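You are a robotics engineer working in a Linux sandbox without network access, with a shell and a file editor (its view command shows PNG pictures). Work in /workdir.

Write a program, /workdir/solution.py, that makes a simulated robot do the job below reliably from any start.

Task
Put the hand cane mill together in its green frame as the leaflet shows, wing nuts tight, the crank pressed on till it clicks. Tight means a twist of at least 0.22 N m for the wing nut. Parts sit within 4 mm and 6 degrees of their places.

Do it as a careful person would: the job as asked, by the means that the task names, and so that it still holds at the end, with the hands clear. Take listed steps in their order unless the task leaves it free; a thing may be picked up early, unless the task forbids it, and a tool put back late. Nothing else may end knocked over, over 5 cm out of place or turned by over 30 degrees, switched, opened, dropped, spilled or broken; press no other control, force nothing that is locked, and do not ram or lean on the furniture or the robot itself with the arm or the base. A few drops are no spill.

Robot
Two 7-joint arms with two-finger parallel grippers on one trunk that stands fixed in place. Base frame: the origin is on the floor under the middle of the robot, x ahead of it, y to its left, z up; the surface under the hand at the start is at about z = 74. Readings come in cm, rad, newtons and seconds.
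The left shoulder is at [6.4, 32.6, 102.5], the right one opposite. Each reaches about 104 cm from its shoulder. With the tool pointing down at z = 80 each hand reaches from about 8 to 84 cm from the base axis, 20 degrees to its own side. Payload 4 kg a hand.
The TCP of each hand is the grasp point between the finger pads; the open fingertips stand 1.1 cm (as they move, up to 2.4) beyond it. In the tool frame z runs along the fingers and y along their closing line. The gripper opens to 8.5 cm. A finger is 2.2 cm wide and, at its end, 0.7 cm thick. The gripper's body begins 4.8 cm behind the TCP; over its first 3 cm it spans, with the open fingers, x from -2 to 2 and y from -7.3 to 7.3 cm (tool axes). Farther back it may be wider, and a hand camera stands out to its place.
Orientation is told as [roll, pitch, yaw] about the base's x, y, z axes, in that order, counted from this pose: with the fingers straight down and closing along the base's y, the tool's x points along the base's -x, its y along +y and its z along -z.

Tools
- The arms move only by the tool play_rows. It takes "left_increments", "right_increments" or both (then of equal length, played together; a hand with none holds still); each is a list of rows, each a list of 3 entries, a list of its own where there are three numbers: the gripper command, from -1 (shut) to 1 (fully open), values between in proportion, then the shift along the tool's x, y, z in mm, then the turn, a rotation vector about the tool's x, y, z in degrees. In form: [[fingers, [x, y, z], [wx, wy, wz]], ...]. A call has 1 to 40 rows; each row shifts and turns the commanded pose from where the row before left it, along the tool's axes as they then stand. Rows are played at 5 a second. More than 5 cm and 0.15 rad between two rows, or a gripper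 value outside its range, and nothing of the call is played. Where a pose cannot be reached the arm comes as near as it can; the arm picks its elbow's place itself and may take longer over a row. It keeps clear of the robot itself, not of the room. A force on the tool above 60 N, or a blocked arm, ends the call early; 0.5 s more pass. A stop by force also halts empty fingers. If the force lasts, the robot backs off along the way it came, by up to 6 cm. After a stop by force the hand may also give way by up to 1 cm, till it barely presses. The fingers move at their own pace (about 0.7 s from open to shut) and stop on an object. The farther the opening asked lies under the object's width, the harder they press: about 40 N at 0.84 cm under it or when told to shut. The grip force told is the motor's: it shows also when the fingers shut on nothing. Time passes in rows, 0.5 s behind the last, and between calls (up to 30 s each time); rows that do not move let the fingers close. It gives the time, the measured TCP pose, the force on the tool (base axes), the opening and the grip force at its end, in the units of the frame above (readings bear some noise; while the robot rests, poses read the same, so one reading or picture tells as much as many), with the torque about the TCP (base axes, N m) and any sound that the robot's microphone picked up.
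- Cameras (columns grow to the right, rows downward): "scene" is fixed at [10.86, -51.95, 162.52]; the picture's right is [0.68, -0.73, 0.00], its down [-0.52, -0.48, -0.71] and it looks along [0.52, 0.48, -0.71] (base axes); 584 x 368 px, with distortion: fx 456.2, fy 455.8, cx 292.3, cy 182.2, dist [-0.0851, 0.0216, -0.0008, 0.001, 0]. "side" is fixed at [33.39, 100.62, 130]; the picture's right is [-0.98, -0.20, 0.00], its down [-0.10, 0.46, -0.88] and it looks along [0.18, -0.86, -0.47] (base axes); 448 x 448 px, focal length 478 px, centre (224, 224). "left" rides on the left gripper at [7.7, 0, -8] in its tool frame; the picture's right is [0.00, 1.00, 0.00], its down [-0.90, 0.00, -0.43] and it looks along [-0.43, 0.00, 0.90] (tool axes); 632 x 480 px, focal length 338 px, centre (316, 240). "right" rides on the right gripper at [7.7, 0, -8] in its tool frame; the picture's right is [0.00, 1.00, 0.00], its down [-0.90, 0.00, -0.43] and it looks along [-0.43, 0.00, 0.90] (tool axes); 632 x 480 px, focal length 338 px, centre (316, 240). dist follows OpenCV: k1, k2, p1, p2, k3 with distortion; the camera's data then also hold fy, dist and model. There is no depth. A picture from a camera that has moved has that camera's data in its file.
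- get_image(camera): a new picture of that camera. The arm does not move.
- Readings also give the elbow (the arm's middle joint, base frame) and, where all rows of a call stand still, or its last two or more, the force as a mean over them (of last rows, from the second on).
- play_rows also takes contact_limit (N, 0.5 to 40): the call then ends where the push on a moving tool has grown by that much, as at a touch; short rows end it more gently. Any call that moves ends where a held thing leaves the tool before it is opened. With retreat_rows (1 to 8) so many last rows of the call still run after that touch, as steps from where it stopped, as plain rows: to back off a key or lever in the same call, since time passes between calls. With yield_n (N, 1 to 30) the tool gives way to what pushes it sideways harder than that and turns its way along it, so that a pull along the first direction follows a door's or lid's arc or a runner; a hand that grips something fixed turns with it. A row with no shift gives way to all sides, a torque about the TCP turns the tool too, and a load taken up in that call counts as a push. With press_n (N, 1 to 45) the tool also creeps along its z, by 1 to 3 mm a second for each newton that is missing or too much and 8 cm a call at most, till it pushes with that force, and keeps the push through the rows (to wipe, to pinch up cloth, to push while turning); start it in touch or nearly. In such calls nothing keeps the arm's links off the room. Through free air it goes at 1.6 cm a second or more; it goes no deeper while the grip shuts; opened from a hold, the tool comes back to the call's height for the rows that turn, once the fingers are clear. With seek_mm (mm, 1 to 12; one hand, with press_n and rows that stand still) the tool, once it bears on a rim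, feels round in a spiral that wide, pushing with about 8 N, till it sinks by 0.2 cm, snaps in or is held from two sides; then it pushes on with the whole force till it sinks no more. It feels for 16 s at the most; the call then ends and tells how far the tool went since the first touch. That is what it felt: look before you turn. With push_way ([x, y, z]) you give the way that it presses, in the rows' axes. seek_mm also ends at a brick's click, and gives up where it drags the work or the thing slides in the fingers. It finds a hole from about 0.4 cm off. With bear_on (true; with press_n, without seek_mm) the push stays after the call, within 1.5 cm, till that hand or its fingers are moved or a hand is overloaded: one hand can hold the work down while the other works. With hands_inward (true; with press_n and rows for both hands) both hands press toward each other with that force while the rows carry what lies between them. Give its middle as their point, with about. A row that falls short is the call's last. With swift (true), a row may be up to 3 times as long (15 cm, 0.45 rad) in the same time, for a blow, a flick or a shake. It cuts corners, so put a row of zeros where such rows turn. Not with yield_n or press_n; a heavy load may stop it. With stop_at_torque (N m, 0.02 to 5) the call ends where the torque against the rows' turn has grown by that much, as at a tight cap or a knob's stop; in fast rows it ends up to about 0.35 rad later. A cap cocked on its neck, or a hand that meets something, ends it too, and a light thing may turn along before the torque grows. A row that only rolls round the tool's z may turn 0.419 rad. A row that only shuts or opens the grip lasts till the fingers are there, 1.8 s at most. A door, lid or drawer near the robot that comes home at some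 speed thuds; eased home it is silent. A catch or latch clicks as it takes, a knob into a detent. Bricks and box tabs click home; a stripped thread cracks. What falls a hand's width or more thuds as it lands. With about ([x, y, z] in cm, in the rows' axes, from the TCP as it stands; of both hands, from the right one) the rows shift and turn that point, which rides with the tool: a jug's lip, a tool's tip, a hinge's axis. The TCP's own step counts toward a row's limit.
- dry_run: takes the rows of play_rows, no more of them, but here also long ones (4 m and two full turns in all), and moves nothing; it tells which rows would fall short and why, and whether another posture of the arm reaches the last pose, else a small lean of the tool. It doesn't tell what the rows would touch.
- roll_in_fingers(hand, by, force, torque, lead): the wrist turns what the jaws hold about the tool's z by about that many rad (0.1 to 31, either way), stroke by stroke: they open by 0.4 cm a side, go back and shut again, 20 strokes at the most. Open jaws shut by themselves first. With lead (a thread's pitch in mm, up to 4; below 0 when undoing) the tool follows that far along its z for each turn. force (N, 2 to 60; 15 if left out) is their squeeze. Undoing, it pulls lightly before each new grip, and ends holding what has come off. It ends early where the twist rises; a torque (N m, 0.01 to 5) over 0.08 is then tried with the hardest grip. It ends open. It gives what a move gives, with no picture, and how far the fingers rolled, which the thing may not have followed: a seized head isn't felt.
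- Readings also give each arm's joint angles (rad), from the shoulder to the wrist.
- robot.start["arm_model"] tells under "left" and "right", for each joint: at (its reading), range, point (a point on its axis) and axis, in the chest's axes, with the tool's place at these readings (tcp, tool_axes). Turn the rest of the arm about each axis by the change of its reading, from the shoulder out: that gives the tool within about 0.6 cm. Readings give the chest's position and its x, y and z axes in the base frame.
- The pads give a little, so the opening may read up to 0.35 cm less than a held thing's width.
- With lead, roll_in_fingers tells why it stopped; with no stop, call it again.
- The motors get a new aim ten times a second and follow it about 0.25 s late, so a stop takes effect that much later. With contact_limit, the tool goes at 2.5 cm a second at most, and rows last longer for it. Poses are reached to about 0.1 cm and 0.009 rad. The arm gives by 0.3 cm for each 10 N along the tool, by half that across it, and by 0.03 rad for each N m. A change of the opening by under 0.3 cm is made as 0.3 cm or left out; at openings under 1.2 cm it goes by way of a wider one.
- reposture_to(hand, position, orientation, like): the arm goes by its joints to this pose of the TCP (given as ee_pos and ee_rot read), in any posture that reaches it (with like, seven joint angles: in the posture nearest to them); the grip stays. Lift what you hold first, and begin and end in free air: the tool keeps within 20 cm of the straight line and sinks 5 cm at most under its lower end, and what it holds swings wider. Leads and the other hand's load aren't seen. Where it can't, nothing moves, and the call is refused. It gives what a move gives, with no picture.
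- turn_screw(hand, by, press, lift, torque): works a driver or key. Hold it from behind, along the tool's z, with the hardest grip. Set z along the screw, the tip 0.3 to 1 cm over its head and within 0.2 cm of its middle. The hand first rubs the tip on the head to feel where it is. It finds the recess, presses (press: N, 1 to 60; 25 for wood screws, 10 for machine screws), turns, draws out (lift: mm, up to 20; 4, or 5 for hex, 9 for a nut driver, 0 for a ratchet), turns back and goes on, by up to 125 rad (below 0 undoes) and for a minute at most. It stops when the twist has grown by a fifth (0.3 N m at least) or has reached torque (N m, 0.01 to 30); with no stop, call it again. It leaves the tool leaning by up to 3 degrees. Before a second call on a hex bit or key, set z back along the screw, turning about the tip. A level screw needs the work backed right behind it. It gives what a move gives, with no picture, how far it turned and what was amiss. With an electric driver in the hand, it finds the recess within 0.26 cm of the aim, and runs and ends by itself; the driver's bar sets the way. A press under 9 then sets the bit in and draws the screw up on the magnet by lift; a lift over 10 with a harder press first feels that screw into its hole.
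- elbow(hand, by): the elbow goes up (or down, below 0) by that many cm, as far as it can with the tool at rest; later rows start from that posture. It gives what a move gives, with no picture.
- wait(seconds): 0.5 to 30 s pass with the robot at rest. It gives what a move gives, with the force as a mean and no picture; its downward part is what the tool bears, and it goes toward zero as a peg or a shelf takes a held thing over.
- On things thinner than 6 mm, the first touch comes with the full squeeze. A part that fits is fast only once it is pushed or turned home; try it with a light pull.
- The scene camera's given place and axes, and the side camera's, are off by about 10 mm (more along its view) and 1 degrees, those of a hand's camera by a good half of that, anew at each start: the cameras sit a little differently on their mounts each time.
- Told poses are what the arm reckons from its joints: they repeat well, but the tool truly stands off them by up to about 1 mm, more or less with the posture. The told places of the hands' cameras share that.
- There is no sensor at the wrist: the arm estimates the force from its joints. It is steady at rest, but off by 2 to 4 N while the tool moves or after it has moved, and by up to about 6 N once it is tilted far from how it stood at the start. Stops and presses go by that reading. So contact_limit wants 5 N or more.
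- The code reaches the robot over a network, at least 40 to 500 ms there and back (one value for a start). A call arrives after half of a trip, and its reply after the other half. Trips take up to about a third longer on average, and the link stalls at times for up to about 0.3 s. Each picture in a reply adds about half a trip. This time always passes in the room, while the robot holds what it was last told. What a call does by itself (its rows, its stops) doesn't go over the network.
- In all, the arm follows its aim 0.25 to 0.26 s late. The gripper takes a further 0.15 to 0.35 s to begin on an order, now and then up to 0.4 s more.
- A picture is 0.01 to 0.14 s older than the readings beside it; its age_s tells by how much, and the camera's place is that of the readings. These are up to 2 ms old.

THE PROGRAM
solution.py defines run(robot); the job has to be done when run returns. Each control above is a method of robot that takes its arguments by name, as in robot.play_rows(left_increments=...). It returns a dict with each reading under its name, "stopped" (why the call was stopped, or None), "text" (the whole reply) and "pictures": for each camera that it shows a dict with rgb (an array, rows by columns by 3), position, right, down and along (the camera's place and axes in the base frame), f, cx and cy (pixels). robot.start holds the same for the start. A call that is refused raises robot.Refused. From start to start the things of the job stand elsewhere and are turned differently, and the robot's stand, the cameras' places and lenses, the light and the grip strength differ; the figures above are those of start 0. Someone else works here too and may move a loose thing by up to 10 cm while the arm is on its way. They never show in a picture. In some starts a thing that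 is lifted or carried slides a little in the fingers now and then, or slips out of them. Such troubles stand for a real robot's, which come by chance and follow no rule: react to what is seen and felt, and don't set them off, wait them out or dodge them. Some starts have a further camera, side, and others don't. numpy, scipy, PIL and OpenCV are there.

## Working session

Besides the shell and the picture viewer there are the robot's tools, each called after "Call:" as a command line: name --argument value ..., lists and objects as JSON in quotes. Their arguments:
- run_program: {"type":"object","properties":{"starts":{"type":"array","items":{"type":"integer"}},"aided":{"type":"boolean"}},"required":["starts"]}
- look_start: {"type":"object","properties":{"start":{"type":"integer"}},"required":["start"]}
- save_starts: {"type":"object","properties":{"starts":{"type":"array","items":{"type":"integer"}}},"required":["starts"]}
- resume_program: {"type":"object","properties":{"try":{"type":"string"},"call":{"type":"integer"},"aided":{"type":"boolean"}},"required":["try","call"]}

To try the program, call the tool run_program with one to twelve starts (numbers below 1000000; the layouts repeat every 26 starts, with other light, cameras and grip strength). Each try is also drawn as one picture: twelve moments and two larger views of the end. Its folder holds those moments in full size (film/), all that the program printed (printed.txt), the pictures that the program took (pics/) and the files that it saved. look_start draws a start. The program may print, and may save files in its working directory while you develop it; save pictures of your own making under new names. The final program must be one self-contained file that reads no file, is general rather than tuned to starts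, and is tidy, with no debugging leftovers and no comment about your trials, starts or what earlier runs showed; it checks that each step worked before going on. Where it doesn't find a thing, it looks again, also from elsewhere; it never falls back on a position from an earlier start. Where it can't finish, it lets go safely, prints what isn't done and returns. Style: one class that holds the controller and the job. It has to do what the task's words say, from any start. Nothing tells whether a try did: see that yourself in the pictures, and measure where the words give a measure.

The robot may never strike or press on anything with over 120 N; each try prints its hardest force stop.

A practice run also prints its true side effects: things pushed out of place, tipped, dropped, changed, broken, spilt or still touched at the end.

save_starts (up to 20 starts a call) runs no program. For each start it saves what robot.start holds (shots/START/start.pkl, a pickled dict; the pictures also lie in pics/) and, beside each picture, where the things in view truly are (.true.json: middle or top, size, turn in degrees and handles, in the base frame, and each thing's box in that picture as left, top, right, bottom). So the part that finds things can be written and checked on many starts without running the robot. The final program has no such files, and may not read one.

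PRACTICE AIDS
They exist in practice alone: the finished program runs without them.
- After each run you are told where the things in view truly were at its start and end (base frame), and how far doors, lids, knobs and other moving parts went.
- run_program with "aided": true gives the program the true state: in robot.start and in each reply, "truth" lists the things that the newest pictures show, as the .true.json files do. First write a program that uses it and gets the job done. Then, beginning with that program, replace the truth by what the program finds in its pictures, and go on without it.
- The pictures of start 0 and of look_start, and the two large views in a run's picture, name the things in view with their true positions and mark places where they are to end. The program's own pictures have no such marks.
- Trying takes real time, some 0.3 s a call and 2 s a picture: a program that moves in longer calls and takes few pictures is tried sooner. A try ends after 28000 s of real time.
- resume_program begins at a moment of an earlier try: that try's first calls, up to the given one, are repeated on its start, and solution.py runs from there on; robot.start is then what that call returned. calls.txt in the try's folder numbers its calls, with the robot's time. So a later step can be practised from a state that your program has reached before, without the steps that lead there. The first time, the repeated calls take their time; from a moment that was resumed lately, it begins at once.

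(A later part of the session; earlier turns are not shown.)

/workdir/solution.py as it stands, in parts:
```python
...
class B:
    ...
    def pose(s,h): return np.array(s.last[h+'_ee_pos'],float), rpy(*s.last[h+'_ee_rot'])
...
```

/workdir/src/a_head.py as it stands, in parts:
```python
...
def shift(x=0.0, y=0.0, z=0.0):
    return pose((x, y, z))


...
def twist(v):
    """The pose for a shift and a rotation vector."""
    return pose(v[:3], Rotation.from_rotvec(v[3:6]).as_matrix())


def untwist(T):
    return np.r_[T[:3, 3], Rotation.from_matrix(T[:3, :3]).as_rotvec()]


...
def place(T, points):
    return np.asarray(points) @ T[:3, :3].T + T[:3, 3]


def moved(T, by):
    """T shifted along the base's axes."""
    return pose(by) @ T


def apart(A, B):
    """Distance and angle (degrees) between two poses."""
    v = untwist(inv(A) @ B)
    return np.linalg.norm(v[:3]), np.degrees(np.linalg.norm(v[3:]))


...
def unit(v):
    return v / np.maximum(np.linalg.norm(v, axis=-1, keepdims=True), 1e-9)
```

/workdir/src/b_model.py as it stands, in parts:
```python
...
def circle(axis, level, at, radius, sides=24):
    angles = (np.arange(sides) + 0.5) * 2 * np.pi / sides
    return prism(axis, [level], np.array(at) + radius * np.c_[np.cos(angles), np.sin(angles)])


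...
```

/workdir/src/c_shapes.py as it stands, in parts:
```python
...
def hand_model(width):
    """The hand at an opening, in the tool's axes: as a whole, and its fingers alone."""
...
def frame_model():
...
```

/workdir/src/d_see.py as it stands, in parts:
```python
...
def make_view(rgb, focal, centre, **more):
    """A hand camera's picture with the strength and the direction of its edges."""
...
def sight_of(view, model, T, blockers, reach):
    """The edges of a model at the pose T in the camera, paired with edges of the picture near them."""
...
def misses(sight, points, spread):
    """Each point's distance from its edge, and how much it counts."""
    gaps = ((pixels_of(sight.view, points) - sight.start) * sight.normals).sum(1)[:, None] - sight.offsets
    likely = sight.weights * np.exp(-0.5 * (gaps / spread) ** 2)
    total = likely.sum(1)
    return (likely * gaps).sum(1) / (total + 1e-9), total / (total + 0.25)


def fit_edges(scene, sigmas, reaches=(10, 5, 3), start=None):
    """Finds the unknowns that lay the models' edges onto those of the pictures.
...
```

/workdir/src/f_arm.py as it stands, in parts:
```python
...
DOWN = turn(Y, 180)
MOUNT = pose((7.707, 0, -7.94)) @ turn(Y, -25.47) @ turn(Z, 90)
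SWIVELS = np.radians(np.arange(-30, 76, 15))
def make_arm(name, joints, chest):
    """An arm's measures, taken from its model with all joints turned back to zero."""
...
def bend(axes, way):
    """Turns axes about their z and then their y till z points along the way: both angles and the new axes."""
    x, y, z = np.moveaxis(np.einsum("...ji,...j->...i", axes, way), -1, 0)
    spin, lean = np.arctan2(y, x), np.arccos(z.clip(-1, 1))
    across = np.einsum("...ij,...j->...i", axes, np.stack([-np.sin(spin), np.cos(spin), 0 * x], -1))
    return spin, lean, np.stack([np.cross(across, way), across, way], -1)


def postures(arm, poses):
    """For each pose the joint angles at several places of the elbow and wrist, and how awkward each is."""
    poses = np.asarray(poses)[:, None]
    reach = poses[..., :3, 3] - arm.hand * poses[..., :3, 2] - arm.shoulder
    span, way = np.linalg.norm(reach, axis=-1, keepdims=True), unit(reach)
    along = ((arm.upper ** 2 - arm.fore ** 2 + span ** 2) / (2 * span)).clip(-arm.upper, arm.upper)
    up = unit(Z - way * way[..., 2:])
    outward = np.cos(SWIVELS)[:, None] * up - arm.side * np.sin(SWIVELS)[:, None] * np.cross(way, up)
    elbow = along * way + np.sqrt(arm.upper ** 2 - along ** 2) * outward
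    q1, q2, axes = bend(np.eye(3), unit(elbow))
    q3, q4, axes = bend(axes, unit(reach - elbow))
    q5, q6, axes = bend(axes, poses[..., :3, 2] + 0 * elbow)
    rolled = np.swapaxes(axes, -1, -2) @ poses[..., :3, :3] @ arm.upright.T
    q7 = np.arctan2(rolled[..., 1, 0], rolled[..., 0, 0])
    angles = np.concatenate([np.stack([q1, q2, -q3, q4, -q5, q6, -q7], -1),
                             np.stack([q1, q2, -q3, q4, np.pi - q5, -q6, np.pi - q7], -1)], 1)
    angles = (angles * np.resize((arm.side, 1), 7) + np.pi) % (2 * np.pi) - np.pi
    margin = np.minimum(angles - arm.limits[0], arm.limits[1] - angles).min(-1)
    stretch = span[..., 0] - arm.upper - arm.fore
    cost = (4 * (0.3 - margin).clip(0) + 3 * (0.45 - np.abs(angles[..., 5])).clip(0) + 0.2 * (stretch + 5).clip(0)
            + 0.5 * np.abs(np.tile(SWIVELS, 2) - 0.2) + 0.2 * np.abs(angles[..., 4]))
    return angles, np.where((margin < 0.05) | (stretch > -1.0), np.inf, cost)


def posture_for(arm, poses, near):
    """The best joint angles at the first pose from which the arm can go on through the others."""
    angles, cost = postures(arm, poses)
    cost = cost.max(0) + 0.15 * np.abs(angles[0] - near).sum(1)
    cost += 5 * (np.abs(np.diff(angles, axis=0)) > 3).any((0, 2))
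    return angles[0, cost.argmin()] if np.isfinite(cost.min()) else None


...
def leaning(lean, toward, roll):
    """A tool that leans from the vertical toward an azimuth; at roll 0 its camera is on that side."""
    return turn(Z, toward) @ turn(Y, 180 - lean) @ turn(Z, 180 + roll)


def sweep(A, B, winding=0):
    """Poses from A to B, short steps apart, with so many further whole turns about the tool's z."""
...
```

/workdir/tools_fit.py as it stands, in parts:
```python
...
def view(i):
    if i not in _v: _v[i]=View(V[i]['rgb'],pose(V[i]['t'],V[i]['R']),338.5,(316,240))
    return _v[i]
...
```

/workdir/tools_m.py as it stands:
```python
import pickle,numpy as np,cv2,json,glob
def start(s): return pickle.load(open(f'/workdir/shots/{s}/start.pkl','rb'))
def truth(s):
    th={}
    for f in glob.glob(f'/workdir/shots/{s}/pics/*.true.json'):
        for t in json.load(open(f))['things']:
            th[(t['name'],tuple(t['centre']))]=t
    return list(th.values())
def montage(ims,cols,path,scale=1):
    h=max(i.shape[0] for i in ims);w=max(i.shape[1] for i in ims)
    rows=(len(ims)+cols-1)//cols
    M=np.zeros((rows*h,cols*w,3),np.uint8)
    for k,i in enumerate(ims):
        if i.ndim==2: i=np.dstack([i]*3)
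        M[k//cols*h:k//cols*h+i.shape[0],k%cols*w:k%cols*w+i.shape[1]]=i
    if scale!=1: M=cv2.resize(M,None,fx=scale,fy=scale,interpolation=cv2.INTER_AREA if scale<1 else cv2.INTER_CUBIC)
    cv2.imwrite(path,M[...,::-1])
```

```bash
cd /workdir; sed -i 's/up - arm.side \* np.sin/up + arm.side * np.sin/; s/turn(Y, -25.47)/turn(Y, -25.52)/' src/f_arm.py
cat > build.sh <<'E'
#!/bin/bash
# build.sh            -> final solution; build.sh exp/x.py -> sources + experiment (own run())
cd /workdir
if [ -z "$1" ]; then cat src/[a-z]_*.py > solution.py; else cat src/[a-y]_*.py "$@" > solution.py; fi
python -m py_compile solution.py && wc -l solution.py
E
chmod +x build.sh
cat > exp/e5.py <<'E'

import pickle,time
class Probe:
    def __init__(self, robot):
        self.robot, self.readings = robot, dict(robot.start)
        chest = pose(robot.start["chest position"], np.transpose(robot.start["chest axes"]))
        self.arms = [make_arm(name, robot.start["arm_model"][name], chest) for name in ("left", "right")]
        self.shots=[]
    def call(self, name, **arguments):
        reply = getattr(self.robot, name)(**arguments)
        self.readings.update(reply)
        return reply
    def tool(self, arm):
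        return pose(self.readings[arm.name + "_ee_pos"], Rotation.from_euler("xyz", self.readings[arm.name + "_ee_rot"]).as_matrix()) @ DOWN
    def joints(self,arm): return np.array(self.readings[arm.name+"_joint angles"])
    def rows(self, arm, poses):
        steps=[untwist(inv(a)@b) for a,b in zip([self.tool(arm)]+poses,poses)]
        return [[2*arm.opening/FULL_OPEN-1,(10*s[:3]).tolist(),np.degrees(s[3:]).tolist()] for s in steps]
    def glide(self,arm,poses,**k):
        rows=self.rows(arm,poses)
        for i in range(0,len(rows),40):
            r=self.call("play_rows",**{arm.name+"_increments":rows[i:i+40]},**k)
            if r['stopped']: print('STOP',r['stopped']);break
        return r
    def go(self,arm,T,verbose=False):
        q=posture_for(arm,[T],self.joints(arm))
        if q is None: print('no posture');return
        A=self.tool(arm);w0=np.radians(np.degrees(0))
        paths=[sweep(A,T,w) for w in (0,1,-1)]
        paths.sort(key=len)
        for p in paths[:2]:
            pp=p[::-4][::-1]
            t=time.time();r=self.robot.dry_run(**{arm.name+"_increments":self.rows(arm,pp)})
            print('dry',len(p),'%.1f'%(time.time()-t),{k:v for k,v in r.items() if k not in('text','pictures','truth')} if verbose else r['text'][:300])
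            if 'short' not in r['text'] or 'no row' in r['text'].lower(): break
        self.glide(arm,p)
        Q,c=postures(arm,[T]);k=np.abs(Q[0]-self.joints(arm)).sum(1).argmin()
        print(arm.name,'err',np.round(apart(self.tool(arm),T),2),'q',self.joints(arm),'plan',q.round(2),'sw',np.degrees(np.tile(SWIVELS,2))[k].round(),k//8,'t',self.readings['clock'])
    def snap(self,arm,tag):
        p=dict(self.robot.get_image(camera=arm.name)['pictures'][arm.name]);p.update(tag=tag,cam=arm.name,tool=self.tool(arm),w=self.readings[arm.name+'_gripper_width']);self.shots.append(p)
        return p
def looking(R,target,dist): 
    C=R@MOUNT
    return moved(R,np.array(target)-C[:3,3]-dist*C[:3,2])
def run(robot):
    b=Probe(robot);L,R=b.arms
    def home(a): return moved(leaning(25,0,0),(42,-42*a.side,104))
    for a in b.arms:
        T=home(a);q=posture_for(a,[T],np.array([0,.3,0,1.5,0,1.5,0]));t=time.time()
        r=b.call('reposture_to',hand=a.name,position=T[:3,3].tolist(),orientation=Rotation.from_matrix((T@DOWN)[:3,:3]).as_euler('xyz').tolist(),like=q.tolist())
        print('repost',q.round(2),b.joints(a),r['clock'],r['stopped'],time.time()-t)
    for a in b.arms:
        s=-a.side
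        for x,y in ((45,38),(73,38),(73,10),(45,10)):
            b.go(a,looking(leaning(25,0,0),(x,y*s,74),38),True);b.snap(a,'survey')
        for lean,tow,roll in ((55,-20*s,0),(25,-20*s,-80),(10,-20*s,80),(30,-70*s,0),(0,-30*s,-140*s),(0,-30*s,140*s)):
            b.go(a,looking(leaning(lean,tow,roll),(63,0,82),29));b.snap(a,'frame')
        b.go(a,home(a))
    pickle.dump(b.shots,open('shots.pkl','wb'))
E
./build.sh exp/e5.py
```

```text
530 solution.py
```

Call:
run_program --starts '[1]'

```text
start 1: the program ran to its end; ended at 121 s after 70 calls; force stops 0; side effects: none; picture: runs/008_start1/film.png
truly, at the start (base frame, cm): juice pan middle [71.9, 26.9, 75.6], turned -82.0 degrees; pulp strainer middle [68.1, 41.8, 75.4], turned 3.0 degrees; short roller middle [58.6, 22.8, 77.6], turned -163.0 degrees; long roller middle [51.1, 19.1, 77.6], turned -163.0 degrees; tall bearing block middle [50.8, -50.6, 76.3], turned 76.0 degrees; short bearing block middle [55.3, -16.9, 75.6], turned 37.0 degrees; tall bearing block middle [50.0, -3.6, 76.3], turned 103.0 degrees; short bearing block middle [49.4, -16.9, 75.6], turned -110.0 degrees; gear guard middle [79.1, -46.2, 79.5], turned 135.0 degrees; top bridge middle [88.0, -22.7, 75.3], turned 165.0 degrees; feed chute middle [57.5, -25.8, 75.0], turned -24.0 degrees; wing nut middle [41.1, -8.5, 74.6], turned -21.0 degrees; wing nut middle [67.7, -16.6, 74.6], turned 115.0 degrees; mill crank middle [61.2, -41.3, 75.2], turned -5.0 degrees; roller rest middle [54.8, 20.8, 75.9], turned -73.0 degrees
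truly, at the end (base frame, cm): juice pan middle [71.9, 26.9, 75.6], turned -82.0 degrees; pulp strainer middle [68.1, 41.8, 75.4], turned 3.0 degrees; short roller middle [58.6, 22.8, 77.6], turned -163.0 degrees; long roller middle [51.1, 19.1, 77.6], turned -163.0 degrees; tall bearing block middle [50.8, -50.6, 76.3], turned 76.0 degrees; short bearing block middle [55.3, -16.9, 75.6], turned 37.0 degrees; tall bearing block middle [50.0, -3.6, 76.3], turned 103.0 degrees; short bearing block middle [49.4, -16.9, 75.6], turned -110.0 degrees; gear guard middle [79.1, -46.2, 79.5], turned 135.0 degrees; top bridge middle [88.0, -22.7, 75.3], turned 165.0 degrees; feed chute middle [57.5, -25.8, 75.0], turned -24.0 degrees; wing nut middle [41.1, -8.5, 74.6], turned -21.0 degrees; wing nut middle [67.7, -16.6, 74.6], turned 115.0 degrees; mill crank middle [61.2, -41.3, 75.2], turned -5.0 degrees; roller rest middle [54.8, 20.8, 75.9], turned -73.0 degrees
0.33] q [-1.607 -0.197 -1.012  2.053 -0.525  0.878  0.843] plan [-2.37  0.2  -2.19  2.08  0.11  0.76  0.14] sw 15.0 0 t 67.5
dry 2 1.1 {'stopped': None, 'every row is in reach': ''}
right err [0.1 0.6] q [-2.239  0.164 -2.108  2.143  0.138  0.656  0.059] plan [-2.23  0.21 -2.21  2.17  0.24  0.67 -0.1 ] sw 15.0 0 t 69.0
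dry 8 0.5 {'stopped': None, 'every row is in reach': ''}
right err [0.11 0.18] q [-2.773 -0.667 -2.196  1.333 -0.798  1.044  0.653] plan [-0.36  0.55 -0.45  1.36  0.29  0.85 -0.12] sw 30.0 0 t 72.8
dry 8 0.5 {'stopped': None, 'every row is in reach': ''}
right err [0.13 0.15] q [-2.286 -0.808 -2.089  1.136 -0.703  1.098  0.061] plan [ 0.23  0.66 -0.39  1.15  0.52  1.02 -0.7 ] sw 30.0 0 t 76.1
dry 8 0.5 {'stopped': None, 'every row is in reach': ''}
right err [0.03 0.31] q [-1.274 -0.447 -1.599  1.93  -0.386  0.801 -0.206] plan [-0.18  0.22 -1.15  1.95  0.7   0.94 -1.31] sw 15.0 0 t 79.5
dry 5 0.5 every row is in reach
right err [0.09 0.38] q [-2.101 -0.389 -2.67   2.276 -0.258 -0.417 -0.054] plan [ 0.26  0.42 -0.63  2.29 -0.9  -0.72  0.68] sw 30.0 1 t 82.6
dry 12 0.4 every row is in reach
right err [0.1  0.53] q [-2.229 -0.496 -2.733  1.525 -0.127  0.73   1.239] plan [ 0.38  0.51 -0.49  1.53  0.57  0.82  0.65] sw 15.0 0 t 86.7
dry 22 0.7 every row is in reach
right err [0.09 0.52] q [-2.309 -0.831 -2.14   1.019 -0.731  1.424 -1.079] plan [ 0.3   0.7  -0.37  1.04  0.28  1.27 -1.67] sw 45.0 0 t 92.7
dry 18 0.6 every row is in reach
right err [0.08 0.22] q [-2.559 -0.63  -2.508  1.354 -0.918  1.175  1.478] plan [ 0.02  0.59 -0.43  1.37 -0.21  0.89  0.98] sw 15.0 0 t 98.1
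dry 25 0.9 right hand would fall short: row 6, 7 (row 6: joint 3, 7 at its end (1 is at the shoulder); short by 0.1 cm and 0.489 rad; another posture of the arm reaches the last pose)
dry 25 0.3 every row is in reach
right err [0.05 0.18] q [-2.375 -0.99  -1.939  0.73  -0.925  1.778 -1.998] plan [ 0.37  0.84 -0.32  0.75  0.24  1.59 -2.5 ] sw 60.0 0 t 105.0
dry 11 0.7 right hand would fall short: row 3 (row 3: joint 6, 7 at its end (1 is at the shoulder); short by 1.4 cm and 0.332 rad; another posture of the arm reaches the last pose)
dry 38 0.4 every row is in reach
right err [0.06 0.32] q [-2.445 -0.846 -2.649  0.744 -0.367  1.611  2.597] plan [ 0.47  0.84 -0.32  0.74  0.24  1.59  2.28] sw 30.0 0 t 114.6
dry 23 0.7 every row is in reach
right err [0.22 0.21] q [-1.517 -0.168 -0.956  2.049 -0.48   0.857  0.801] plan [-2.37  0.2  -2.19  2.08  0.12  0.76  0.14] sw 15.0 0 t 121.1
```

```bash
cd /workdir; ls runs; cat runs/008*/printed.txt | cut -c1-420
```

```text
003_start1
004_start0
005_start1
006_start1
007_start1
008_start1
repost [-2.37  0.2  -2.19  2.08  0.11  0.76  0.14] [-2.224  0.211 -2.002  2.053  0.129  0.752  0.178] 7.2 None 7.66635537147522
repost [-2.37  0.2  -2.19  2.08  0.12  0.76  0.14] [-2.231  0.204 -1.995  2.053  0.103  0.75   0.209] 14.7 None 8.631716966629028
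dry 2 1.2 {'stopped': None, 'every row is in reach': ''}
left err [0.1  0.27] q [-2.244  0.166 -2.103  2.142  0.119  0.658  0.086] plan [-2.24  0.21 -2.21  2.17  0.24  0.67 -0.1 ] sw 15.0 0 t 16.2
dry 9 0.6 {'stopped': None, 'every row is in reach': ''}
left err [0.2  0.47] q [-2.759 -0.688 -2.152  1.319 -0.831  1.073  0.661] plan [-0.37  0.55 -0.45  1.36  0.29  0.85 -0.12] sw 45.0 0 t 20.1
dry 8 0.6 {'stopped': None, 'every row is in reach': ''}
left err [0.17 0.32] q [-2.272 -0.82  -2.051  1.148 -0.738  1.101  0.079] plan [ 0.23  0.66 -0.39  1.16  0.52  1.02 -0.7 ] sw 30.0 0 t 23.4
dry 8 0.5 {'stopped': None, 'every row is in reach': ''}
left err [0.16 0.37] q [-1.269 -0.494 -1.538  1.93  -0.469  0.833 -0.12 ] plan [-0.18  0.22 -1.15  1.95  0.7   0.94 -1.31] sw 15.0 0 t 27.4
dry 5 0.5 every row is in reach
left err [0.15 0.34] q [-2.185 -0.377 -2.779  2.283 -0.344 -0.438  0.052] plan [ 0.26  0.42 -0.63  2.29 -0.9  -0.72  0.68] sw 30.0 1 t 31.5
dry 12 0.6 every row is in reach
left err [0.05 0.11] q [-2.119 -0.555 -2.239  1.59  -0.637  0.812 -0.984] plan [ 0.14  0.46 -0.54  1.61  0.49  0.74 -1.92] sw 30.0 0 t 35.6
dry 22 0.6 every row is in reach
left err [0.05 0.47] q [-2.346 -0.766 -2.627  0.935 -0.346  1.339  1.363] plan [ 0.48  0.75 -0.35  0.94  0.31  1.32  0.97] sw 30.0 0 t 41.7
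dry 6 0.5 every row is in reach
left err [0.08 0.38] q [-2.574 -0.621 -2.534  1.358 -0.909  1.162  1.477] plan [ 0.02  0.59 -0.43  1.37 -0.21  0.89  0.98] sw 15.0 0 t 44.7
dry 25 1.2 left hand would fall short: row 6, 7 (row 6: joint 3, 7 at its end (1 is at the shoulder); short by 0.1 cm and 0.471 rad; another posture of the arm reaches the last pose)
dry 25 0.5 every row is in reach
left err [0.14 0.77] q [-2.381 -0.997 -1.939  0.712 -0.92   1.792 -2.014] plan [ 0.37  0.84 -0.32  0.75  0.24  1.59 -2.5 ] sw 60.0 0 t 51.7
dry 11 0.7 left hand would fall short: row 3 (row 3: joint 6, 7 at its end (1 is at the shoulder); short by 1.4 cm and 0.314 rad; another posture of the arm reaches the last pose)
dry 38 0.5 every row is in reach
left err [0.06 0.44] q [-2.428 -0.85  -2.601  0.75  -0.401  1.611  2.618] plan [ 0.47  0.84 -0.32  0.75  0.24  1.59  2.28] sw 30.0 0 t 61.3
dry 23 0.6 every row is in reach
left err [0.14 0.33] q [-1.607 -0.197 -1.012  2.053 -0.525  0.878  0.843] plan [-2.37  0.2  -2.19  2.08  0.11  0.76  0.14] sw 15.0 0 t 67.5
dry 2 1.1 {'stopped': None, 'every row is in reach': ''}
right err [0.1 0.6] q [-2.239  0.164 -2.108  2.143  0.138  0.656  0.059] plan [-2.23  0.21 -2.21  2.17  0.24  0.67 -0.1 ] sw 15.0 0 t 69.0
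dry 8 0.5 {'stopped': None, 'every row is in reach': ''}
right err [0.11 0.18] q [-2.773 -0.667 -2.196  1.333 -0.798  1.044  0.653] plan [-0.36  0.55 -0.45  1.36  0.29  0.85 -0.12] sw 30.0 0 t 72.8
dry 8 0.5 {'stopped': None, 'every row is in reach': ''}
right err [0.13 0.15] q [-2.286 -0.808 -2.089  1.136 -0.703  1.098  0.061] plan [ 0.23  0.66 -0.39  1.15  0.52  1.02 -0.7 ] sw 30.0 0 t 76.1
dry 8 0.5 {'stopped': None, 'every row is in reach': ''}
right err [0.03 0.31] q [-1.274 -0.447 -1.599  1.93  -0.386  0.801 -0.206] plan [-0.18  0.22 -1.15  1.95  0.7   0.94 -1.31] sw 15.0 0 t 79.5
dry 5 0.5 every row is in reach
right err [0.09 0.38] q [-2.101 -0.389 -2.67   2.276 -0.258 -0.417 -0.054] plan [ 0.26  0.42 -0.63  2.29 -0.9  -0.72  0.68] sw 30.0 1 t 82.6
dry 12 0.4 every row is in reach
right err [0.1  0.53] q [-2.229 -0.496 -2.733  1.525 -0.127  0.73   1.239] plan [ 0.38  0.51 -0.49  1.53  0.57  0.82  0.65] sw 15.0 0 t 86.7
dry 22 0.7 every row is in reach
right err [0.09 0.52] q [-2.309 -0.831 -2.14   1.019 -0.731  1.424 -1.079] plan [ 0.3   0.7  -0.37  1.04  0.28  1.27 -1.67] sw 45.0 0 t 92.7
dry 18 0.6 every row is in reach
right err [0.08 0.22] q [-2.559 -0.63  -2.508  1.354 -0.918  1.175  1.478] plan [ 0.02  0.59 -0.43  1.37 -0.21  0.89  0.98] sw 15.0 0 t 98.1
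dry 25 0.9 right hand would fall short: row 6, 7 (row 6: joint 3, 7 at its end (1 is at the shoulder); short by 0.1 cm and 0.489 rad; another posture of the arm reaches the last pose)
dry 25 0.3 every row is in reach
right err [0.05 0.18] q [-2.375 -0.99  -1.939  0.73  -0.925  1.778 -1.998] plan [ 0.37  0.84 -0.32  0.75  0.24  1.59 -2.5 ] sw 60.0 0 t 105.0
dry 11 0.7 right hand would fall short: row 3 (row 3: joint 6, 7 at its end (1 is at the shoulder); short by 1.4 cm and 0.332 rad; another posture of the arm reaches the last pose)
dry 38 0.4 every row is in reach
right err [0.06 0.32] q [-2.445 -0.846 -2.649  0.744 -0.367  1.611  2.597] plan [ 0.47  0.84 -0.32  0.74  0.24  1.59  2.28] sw 30.0 0 t 114.6
dry 23 0.7 every row is in reach
right err [0.22 0.21] q [-1.517 -0.168 -0.956  2.049 -0.48   0.857  0.801] plan [-2.37  0.2  -2.19  2.08  0.12  0.76  0.14] sw 15.0 0 t 121.1
```

```bash
cd /workdir; cat > lab.py <<'E'
import pickle,sys,glob,time
exec(compile(''.join(open(f).read() for f in sorted(glob.glob('/workdir/src/[a-y]_*.py'))),'src','exec'))
from tools_m import montage
np.set_printoptions(precision=3,suppress=True,linewidth=170)
def overlay(view,model,T,blockers=(),k=1,im=None,col=None):
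    s=sight_of(view,model,T,blockers,3)
    if im is None: im=cv2.resize(view.rgb,None,fx=k,fy=k,interpolation=cv2.INTER_CUBIC)
    m=misses(s,place(T,s.points),0.9)[1]
    for p,w in zip(s.start,m): cv2.circle(im,tuple(np.round((p+.5)*k-.5).astype(int)),1 if k>1 else 0,col or ((0,255,255) if w>.4 else (255,0,0)),-1)
    return im
def campose(p): return pose(p['position'],Rotation.from_matrix(np.array([p['right'],p['down'],p['along']]).T).as_matrix())
E
python - <<'E'
from lab import *
S=pickle.load(open('runs/008_start1/shots.pkl','rb'))
montage([s['rgb'] for s in S],5,'tmp/a.png',.58)
print(np.mean([untwist(inv(s['tool']@MOUNT)@campose(s)) for s in S],0),np.std([untwist(inv(s['tool']@MOUNT)@campose(s)) for s in S],0))
print(S[0]['position'],S[0]['right'],S[0]['age_s'])
he=np.load('tmp/he1.npy');F=frame_model();H=hand_model(8.5)
for h,ref in (('left',he[:6]),('right',he[6:])):
    V=[make_view(s['rgb'],s['f'],(s['cx'],s['cy']),told=campose(s)) for s in S if s['cam']==h]
    print(h,ref[:3],np.degrees(ref[3:]))
    for idx in (range(10),range(4),(0,1,2,3,4),(0,1,2,3,4,5),(0,1,2,3,5,6),(0,1,2,3,4,5,6),(0,1,2,3,4,8),(0,1,2,3,4,9)):
        t=time.time()
        def scene(x):
            return [(V[i],F,inv(V[i].told@twist(x[:6]))@shift(64.3,.4,74)@twist(x[6:]),[(H.fingers,inv(MOUNT@twist(x[:6])),.15)]) for i in idx]
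        x,sup=fit_edges(scene,[.5]*3+[.01]*3+[1,1,.5,.003,.003,.03],(14,10,6,4,3))
        print(list(idx),x[:3],np.degrees(x[3:6]),'|',x[6:9]+(64.3,.4,74),np.degrees(x[9:]),(sup[:,0]/sup[:,1]).round(2),'%.1f'%(time.time()-t))
E
```

```text
[ 0.007  0.051 -0.009  0.001  0.     0.001] [0.058 0.062 0.043 0.002 0.002 0.002]
[ 45.33  38.05 111.99] [-0.    -1.     0.004] 0.031
left [ 0.695 -0.196 -0.253] [-0.018 -0.251 -0.358]
[0, 1, 2, 3, 4, 5, 6, 7, 8, 9] [ 0.746 -0.09  -0.282] [ 0.052 -0.316 -0.321] | [63.968 -0.026 74.11 ] [-0.053  0.073 -0.031] [0.82 0.82 0.87 0.85 0.83 0.82 0.83 0.83 0.83 0.81] 0.8
[0, 1, 2, 3] [-0.01   0.018  0.02 ] [ 0.305 -0.415 -0.418] | [64.078  0.809 73.803] [ 0.12  -0.192  0.008] [0.82 0.83 0.84 0.85] 0.3
[0, 1, 2, 3, 4] [ 0.473 -0.09  -0.43 ] [ 0.241 -0.409 -0.382] | [64.132  0.313 74.249] [ 0.063 -0.127  0.033] [0.81 0.84 0.87 0.85 0.83] 0.4
[0, 1, 2, 3, 4, 5] [ 0.798 -0.071 -0.21 ] [ 0.177 -0.383 -0.364] | [64.054 -0.025 74.033] [ 0.068 -0.002  0.044] [0.83 0.84 0.87 0.85 0.83 0.83] 0.4
[0, 1, 2, 3, 5, 6] [ 0.745 -0.063 -0.309] [ 0.075 -0.35  -0.329] | [63.965 -0.011 74.128] [-0.027  0.045 -0.011] [0.82 0.83 0.87 0.85 0.83 0.82] 0.5
[0, 1, 2, 3, 4, 5, 6] [ 0.755 -0.086 -0.269] [ 0.072 -0.365 -0.329] | [63.984 -0.003 74.087] [-0.009  0.046  0.001] [0.82 0.83 0.87 0.85 0.83 0.83 0.83] 0.5
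[0, 1, 2, 3, 4, 8] [ 0.798 -0.053 -0.178] [ 0.154 -0.352 -0.366] | [64.015 -0.044 74.015] [ 0.025  0.047 -0.002] [0.83 0.83 0.87 0.85 0.83 0.83] 0.5
[0, 1, 2, 3, 4, 9] [ 0.76  -0.067 -0.201] [ 0.115 -0.334 -0.359] | [64.002 -0.024 74.038] [-0.04   0.066 -0.01 ] [0.82 0.83 0.87 0.85 0.83 0.81] 0.5
right [ 0.158 -0.132  0.589] [0.054 0.291 0.073]
[0, 1, 2, 3, 4, 5, 6, 7, 8, 9] [ 0.23  -0.127  0.584] [0.054 0.23  0.106] | [63.915  0.034 73.98 ] [-0.069  0.053  0.01 ] [0.93 0.92 0.84 0.85 0.84 0.81 0.85 0.82 0.84 0.79] 0.8
[0, 1, 2, 3] [-0.043 -0.24   0.364] [0.062 0.124 0.114] | [64.042  0.36  74.262] [ 0.005 -0.002  0.044] [0.93 0.91 0.84 0.85] 0.2
[0, 1, 2, 3, 4] [ 0.242 -0.172  0.591] [0.043 0.145 0.103] | [63.951  0.066 74.019] [-0.015  0.051  0.038] [0.93 0.91 0.85 0.85 0.84] 0.3
[0, 1, 2, 3, 4, 5] [ 0.25  -0.104  0.598] [0.047 0.21  0.124] | [63.896  0.009 73.988] [-0.055  0.078 -0.002] [0.93 0.91 0.84 0.85 0.84 0.82] 0.4
[0, 1, 2, 3, 5, 6] [ 0.259 -0.146  0.581] [0.025 0.198 0.085] | [63.91   0.039 73.984] [-0.037  0.048  0.02 ] [0.93 0.91 0.84 0.85 0.82 0.85] 0.4
[0, 1, 2, 3, 4, 5, 6] [ 0.25  -0.132  0.58 ] [0.046 0.204 0.103] | [63.915  0.031 73.995] [-0.039  0.055  0.008] [0.93 0.91 0.84 0.85 0.83 0.81 0.85] 0.5
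[0, 1, 2, 3, 4, 8] [ 0.238 -0.11   0.601] [0.079 0.196 0.13 ] | [63.927  0.031 73.992] [-0.055  0.009  0.007] [0.93 0.92 0.84 0.85 0.84 0.84] 0.4
[0, 1, 2, 3, 4, 9] [ 0.226 -0.125  0.591] [0.033 0.211 0.118] | [63.904  0.03  73.995] [-0.081  0.073  0.003] [0.93 0.92 0.84 0.85 0.84 0.8 ] 0.4
```

View /workdir/tmp/a.png

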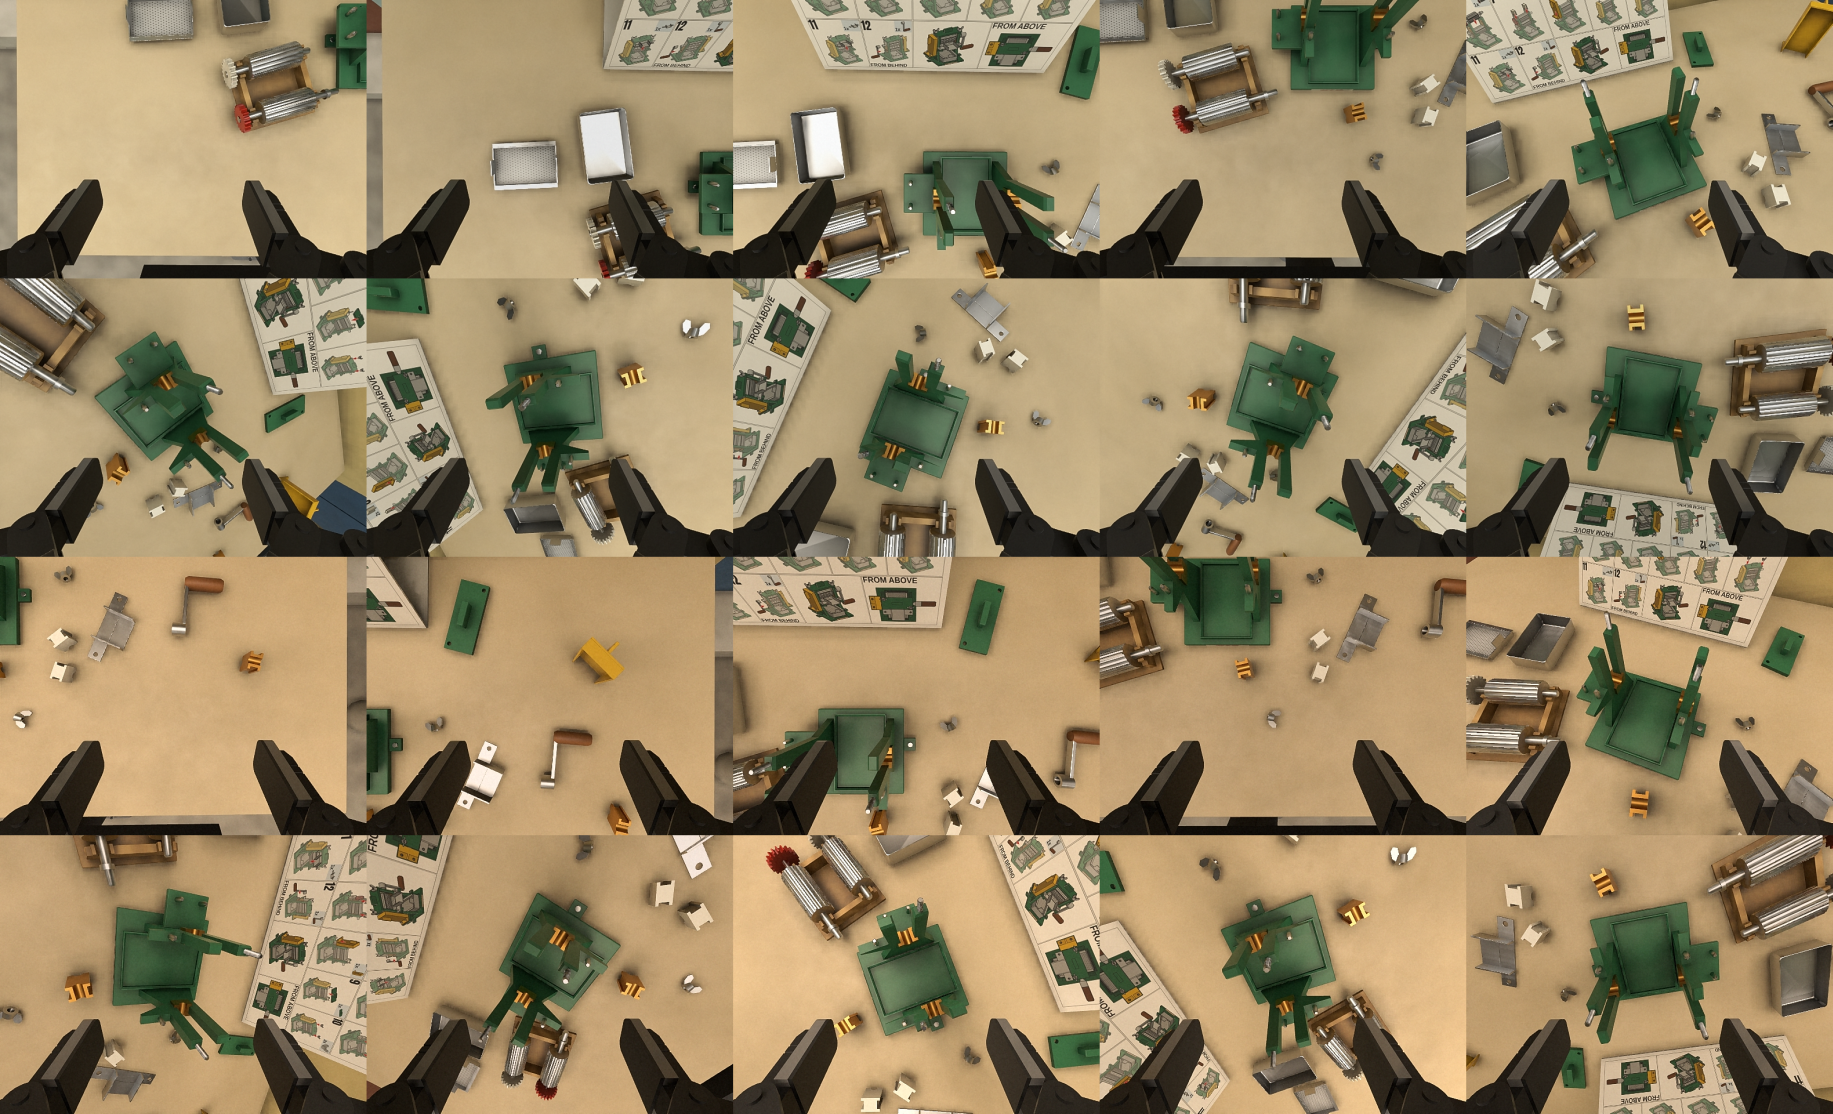

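```bash
cd /workdir; python - <<'E'
from lab import *
A=[]
for s in range(40):
    st=pickle.load(open(f'shots/{s}/start.pkl','rb'));A.append(np.r_[st['left_ee_pos'],st['left_ee_rot'],st['right_ee_pos'],st['right_ee_rot'],st['chest position'],st['chest axes'][0][1]])
print(np.min(A,0));print(np.max(A,0))
s=open('src/f_arm.py').read()
s=s.replace('''    q1, q2, axes = bend(np.eye(3), unit(elbow))
    q3, q4, axes = bend(axes, unit(reach - elbow))
''','''    q1, q2, axes = bend(np.eye(3), unit(elbow))
    q3, q4, axes = bend(axes, unit(reach - elbow))
    backward = np.abs(q1) + np.abs(q3) > np.pi
    q1, q2, q3 = q1 + np.pi * backward, np.where(backward, -q2, q2), q3 + np.pi * backward
''')
s=s.replace("0.5 * np.abs(np.tile(SWIVELS, 2) - 0.2)","0.5 * np.abs(np.tile(SWIVELS, 2) - 0.45)")
open('src/f_arm.py','w').write(s)
s=open('exp/e5.py').read()
s=s[:s.index('def run(robot)')]
open('exp/probe.py','w').write(s)
E
cat > exp/e6.py <<'E'
def run(robot):
    b=Probe(robot);L,R=b.arms
    def home(a): return looking(leaning(25,0,0),(46,-38*a.side,74),38)
    def go(a,T):
        b.glide(a,sweep(b.tool(a),T));print(a.name,np.round(apart(b.tool(a),T),2),b.joints(a),b.readings['clock'])
    for a in b.arms:
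        T=home(a);q=posture_for(a,[T],np.array([0,.3,0,1.5,0,1.5,0]));t=time.time()
        r=b.call('reposture_to',hand=a.name,position=T[:3,3].tolist(),orientation=Rotation.from_matrix((T@DOWN)[:3,:3]).as_euler('xyz').tolist(),like=q.tolist())
        print('repost',q.round(2),b.joints(a),r['clock'],r['stopped'],time.time()-t)
    for a in b.arms:
        s=-a.side
        b.snap(a,'survey')
        for x,y in ((73,36),(72,8)):
            go(a,looking(leaning(25,0,0),(x,y*s,74),38));b.snap(a,'survey')
        go(a,looking(leaning(55,-20*s,0),(63,0,82),30));b.snap(a,'frame')
        go(a,looking(leaning(15,-20*s,-80*s),(52,6*s,74),38));b.snap(a,'frame')
        if a is L: go(a,home(a))
    pickle.dump(b.shots,open('shots.pkl','wb'))
E
./build.sh exp/probe.py exp/e6.py
```

```text
[ 34.62    5.86  106.41   -0.002  -0.003  -0.002  30.57  -57.51  106.7    -0.004  -0.002  -0.002  -0.03   -0.02  102.46    0.   ]
[ 54.02   33.75  117.07    0.002   0.002   0.004  48.37   -9.45  116.94    0.002   0.002   0.002   0.02    0.02  102.5     0.   ]
535 solution.py
```

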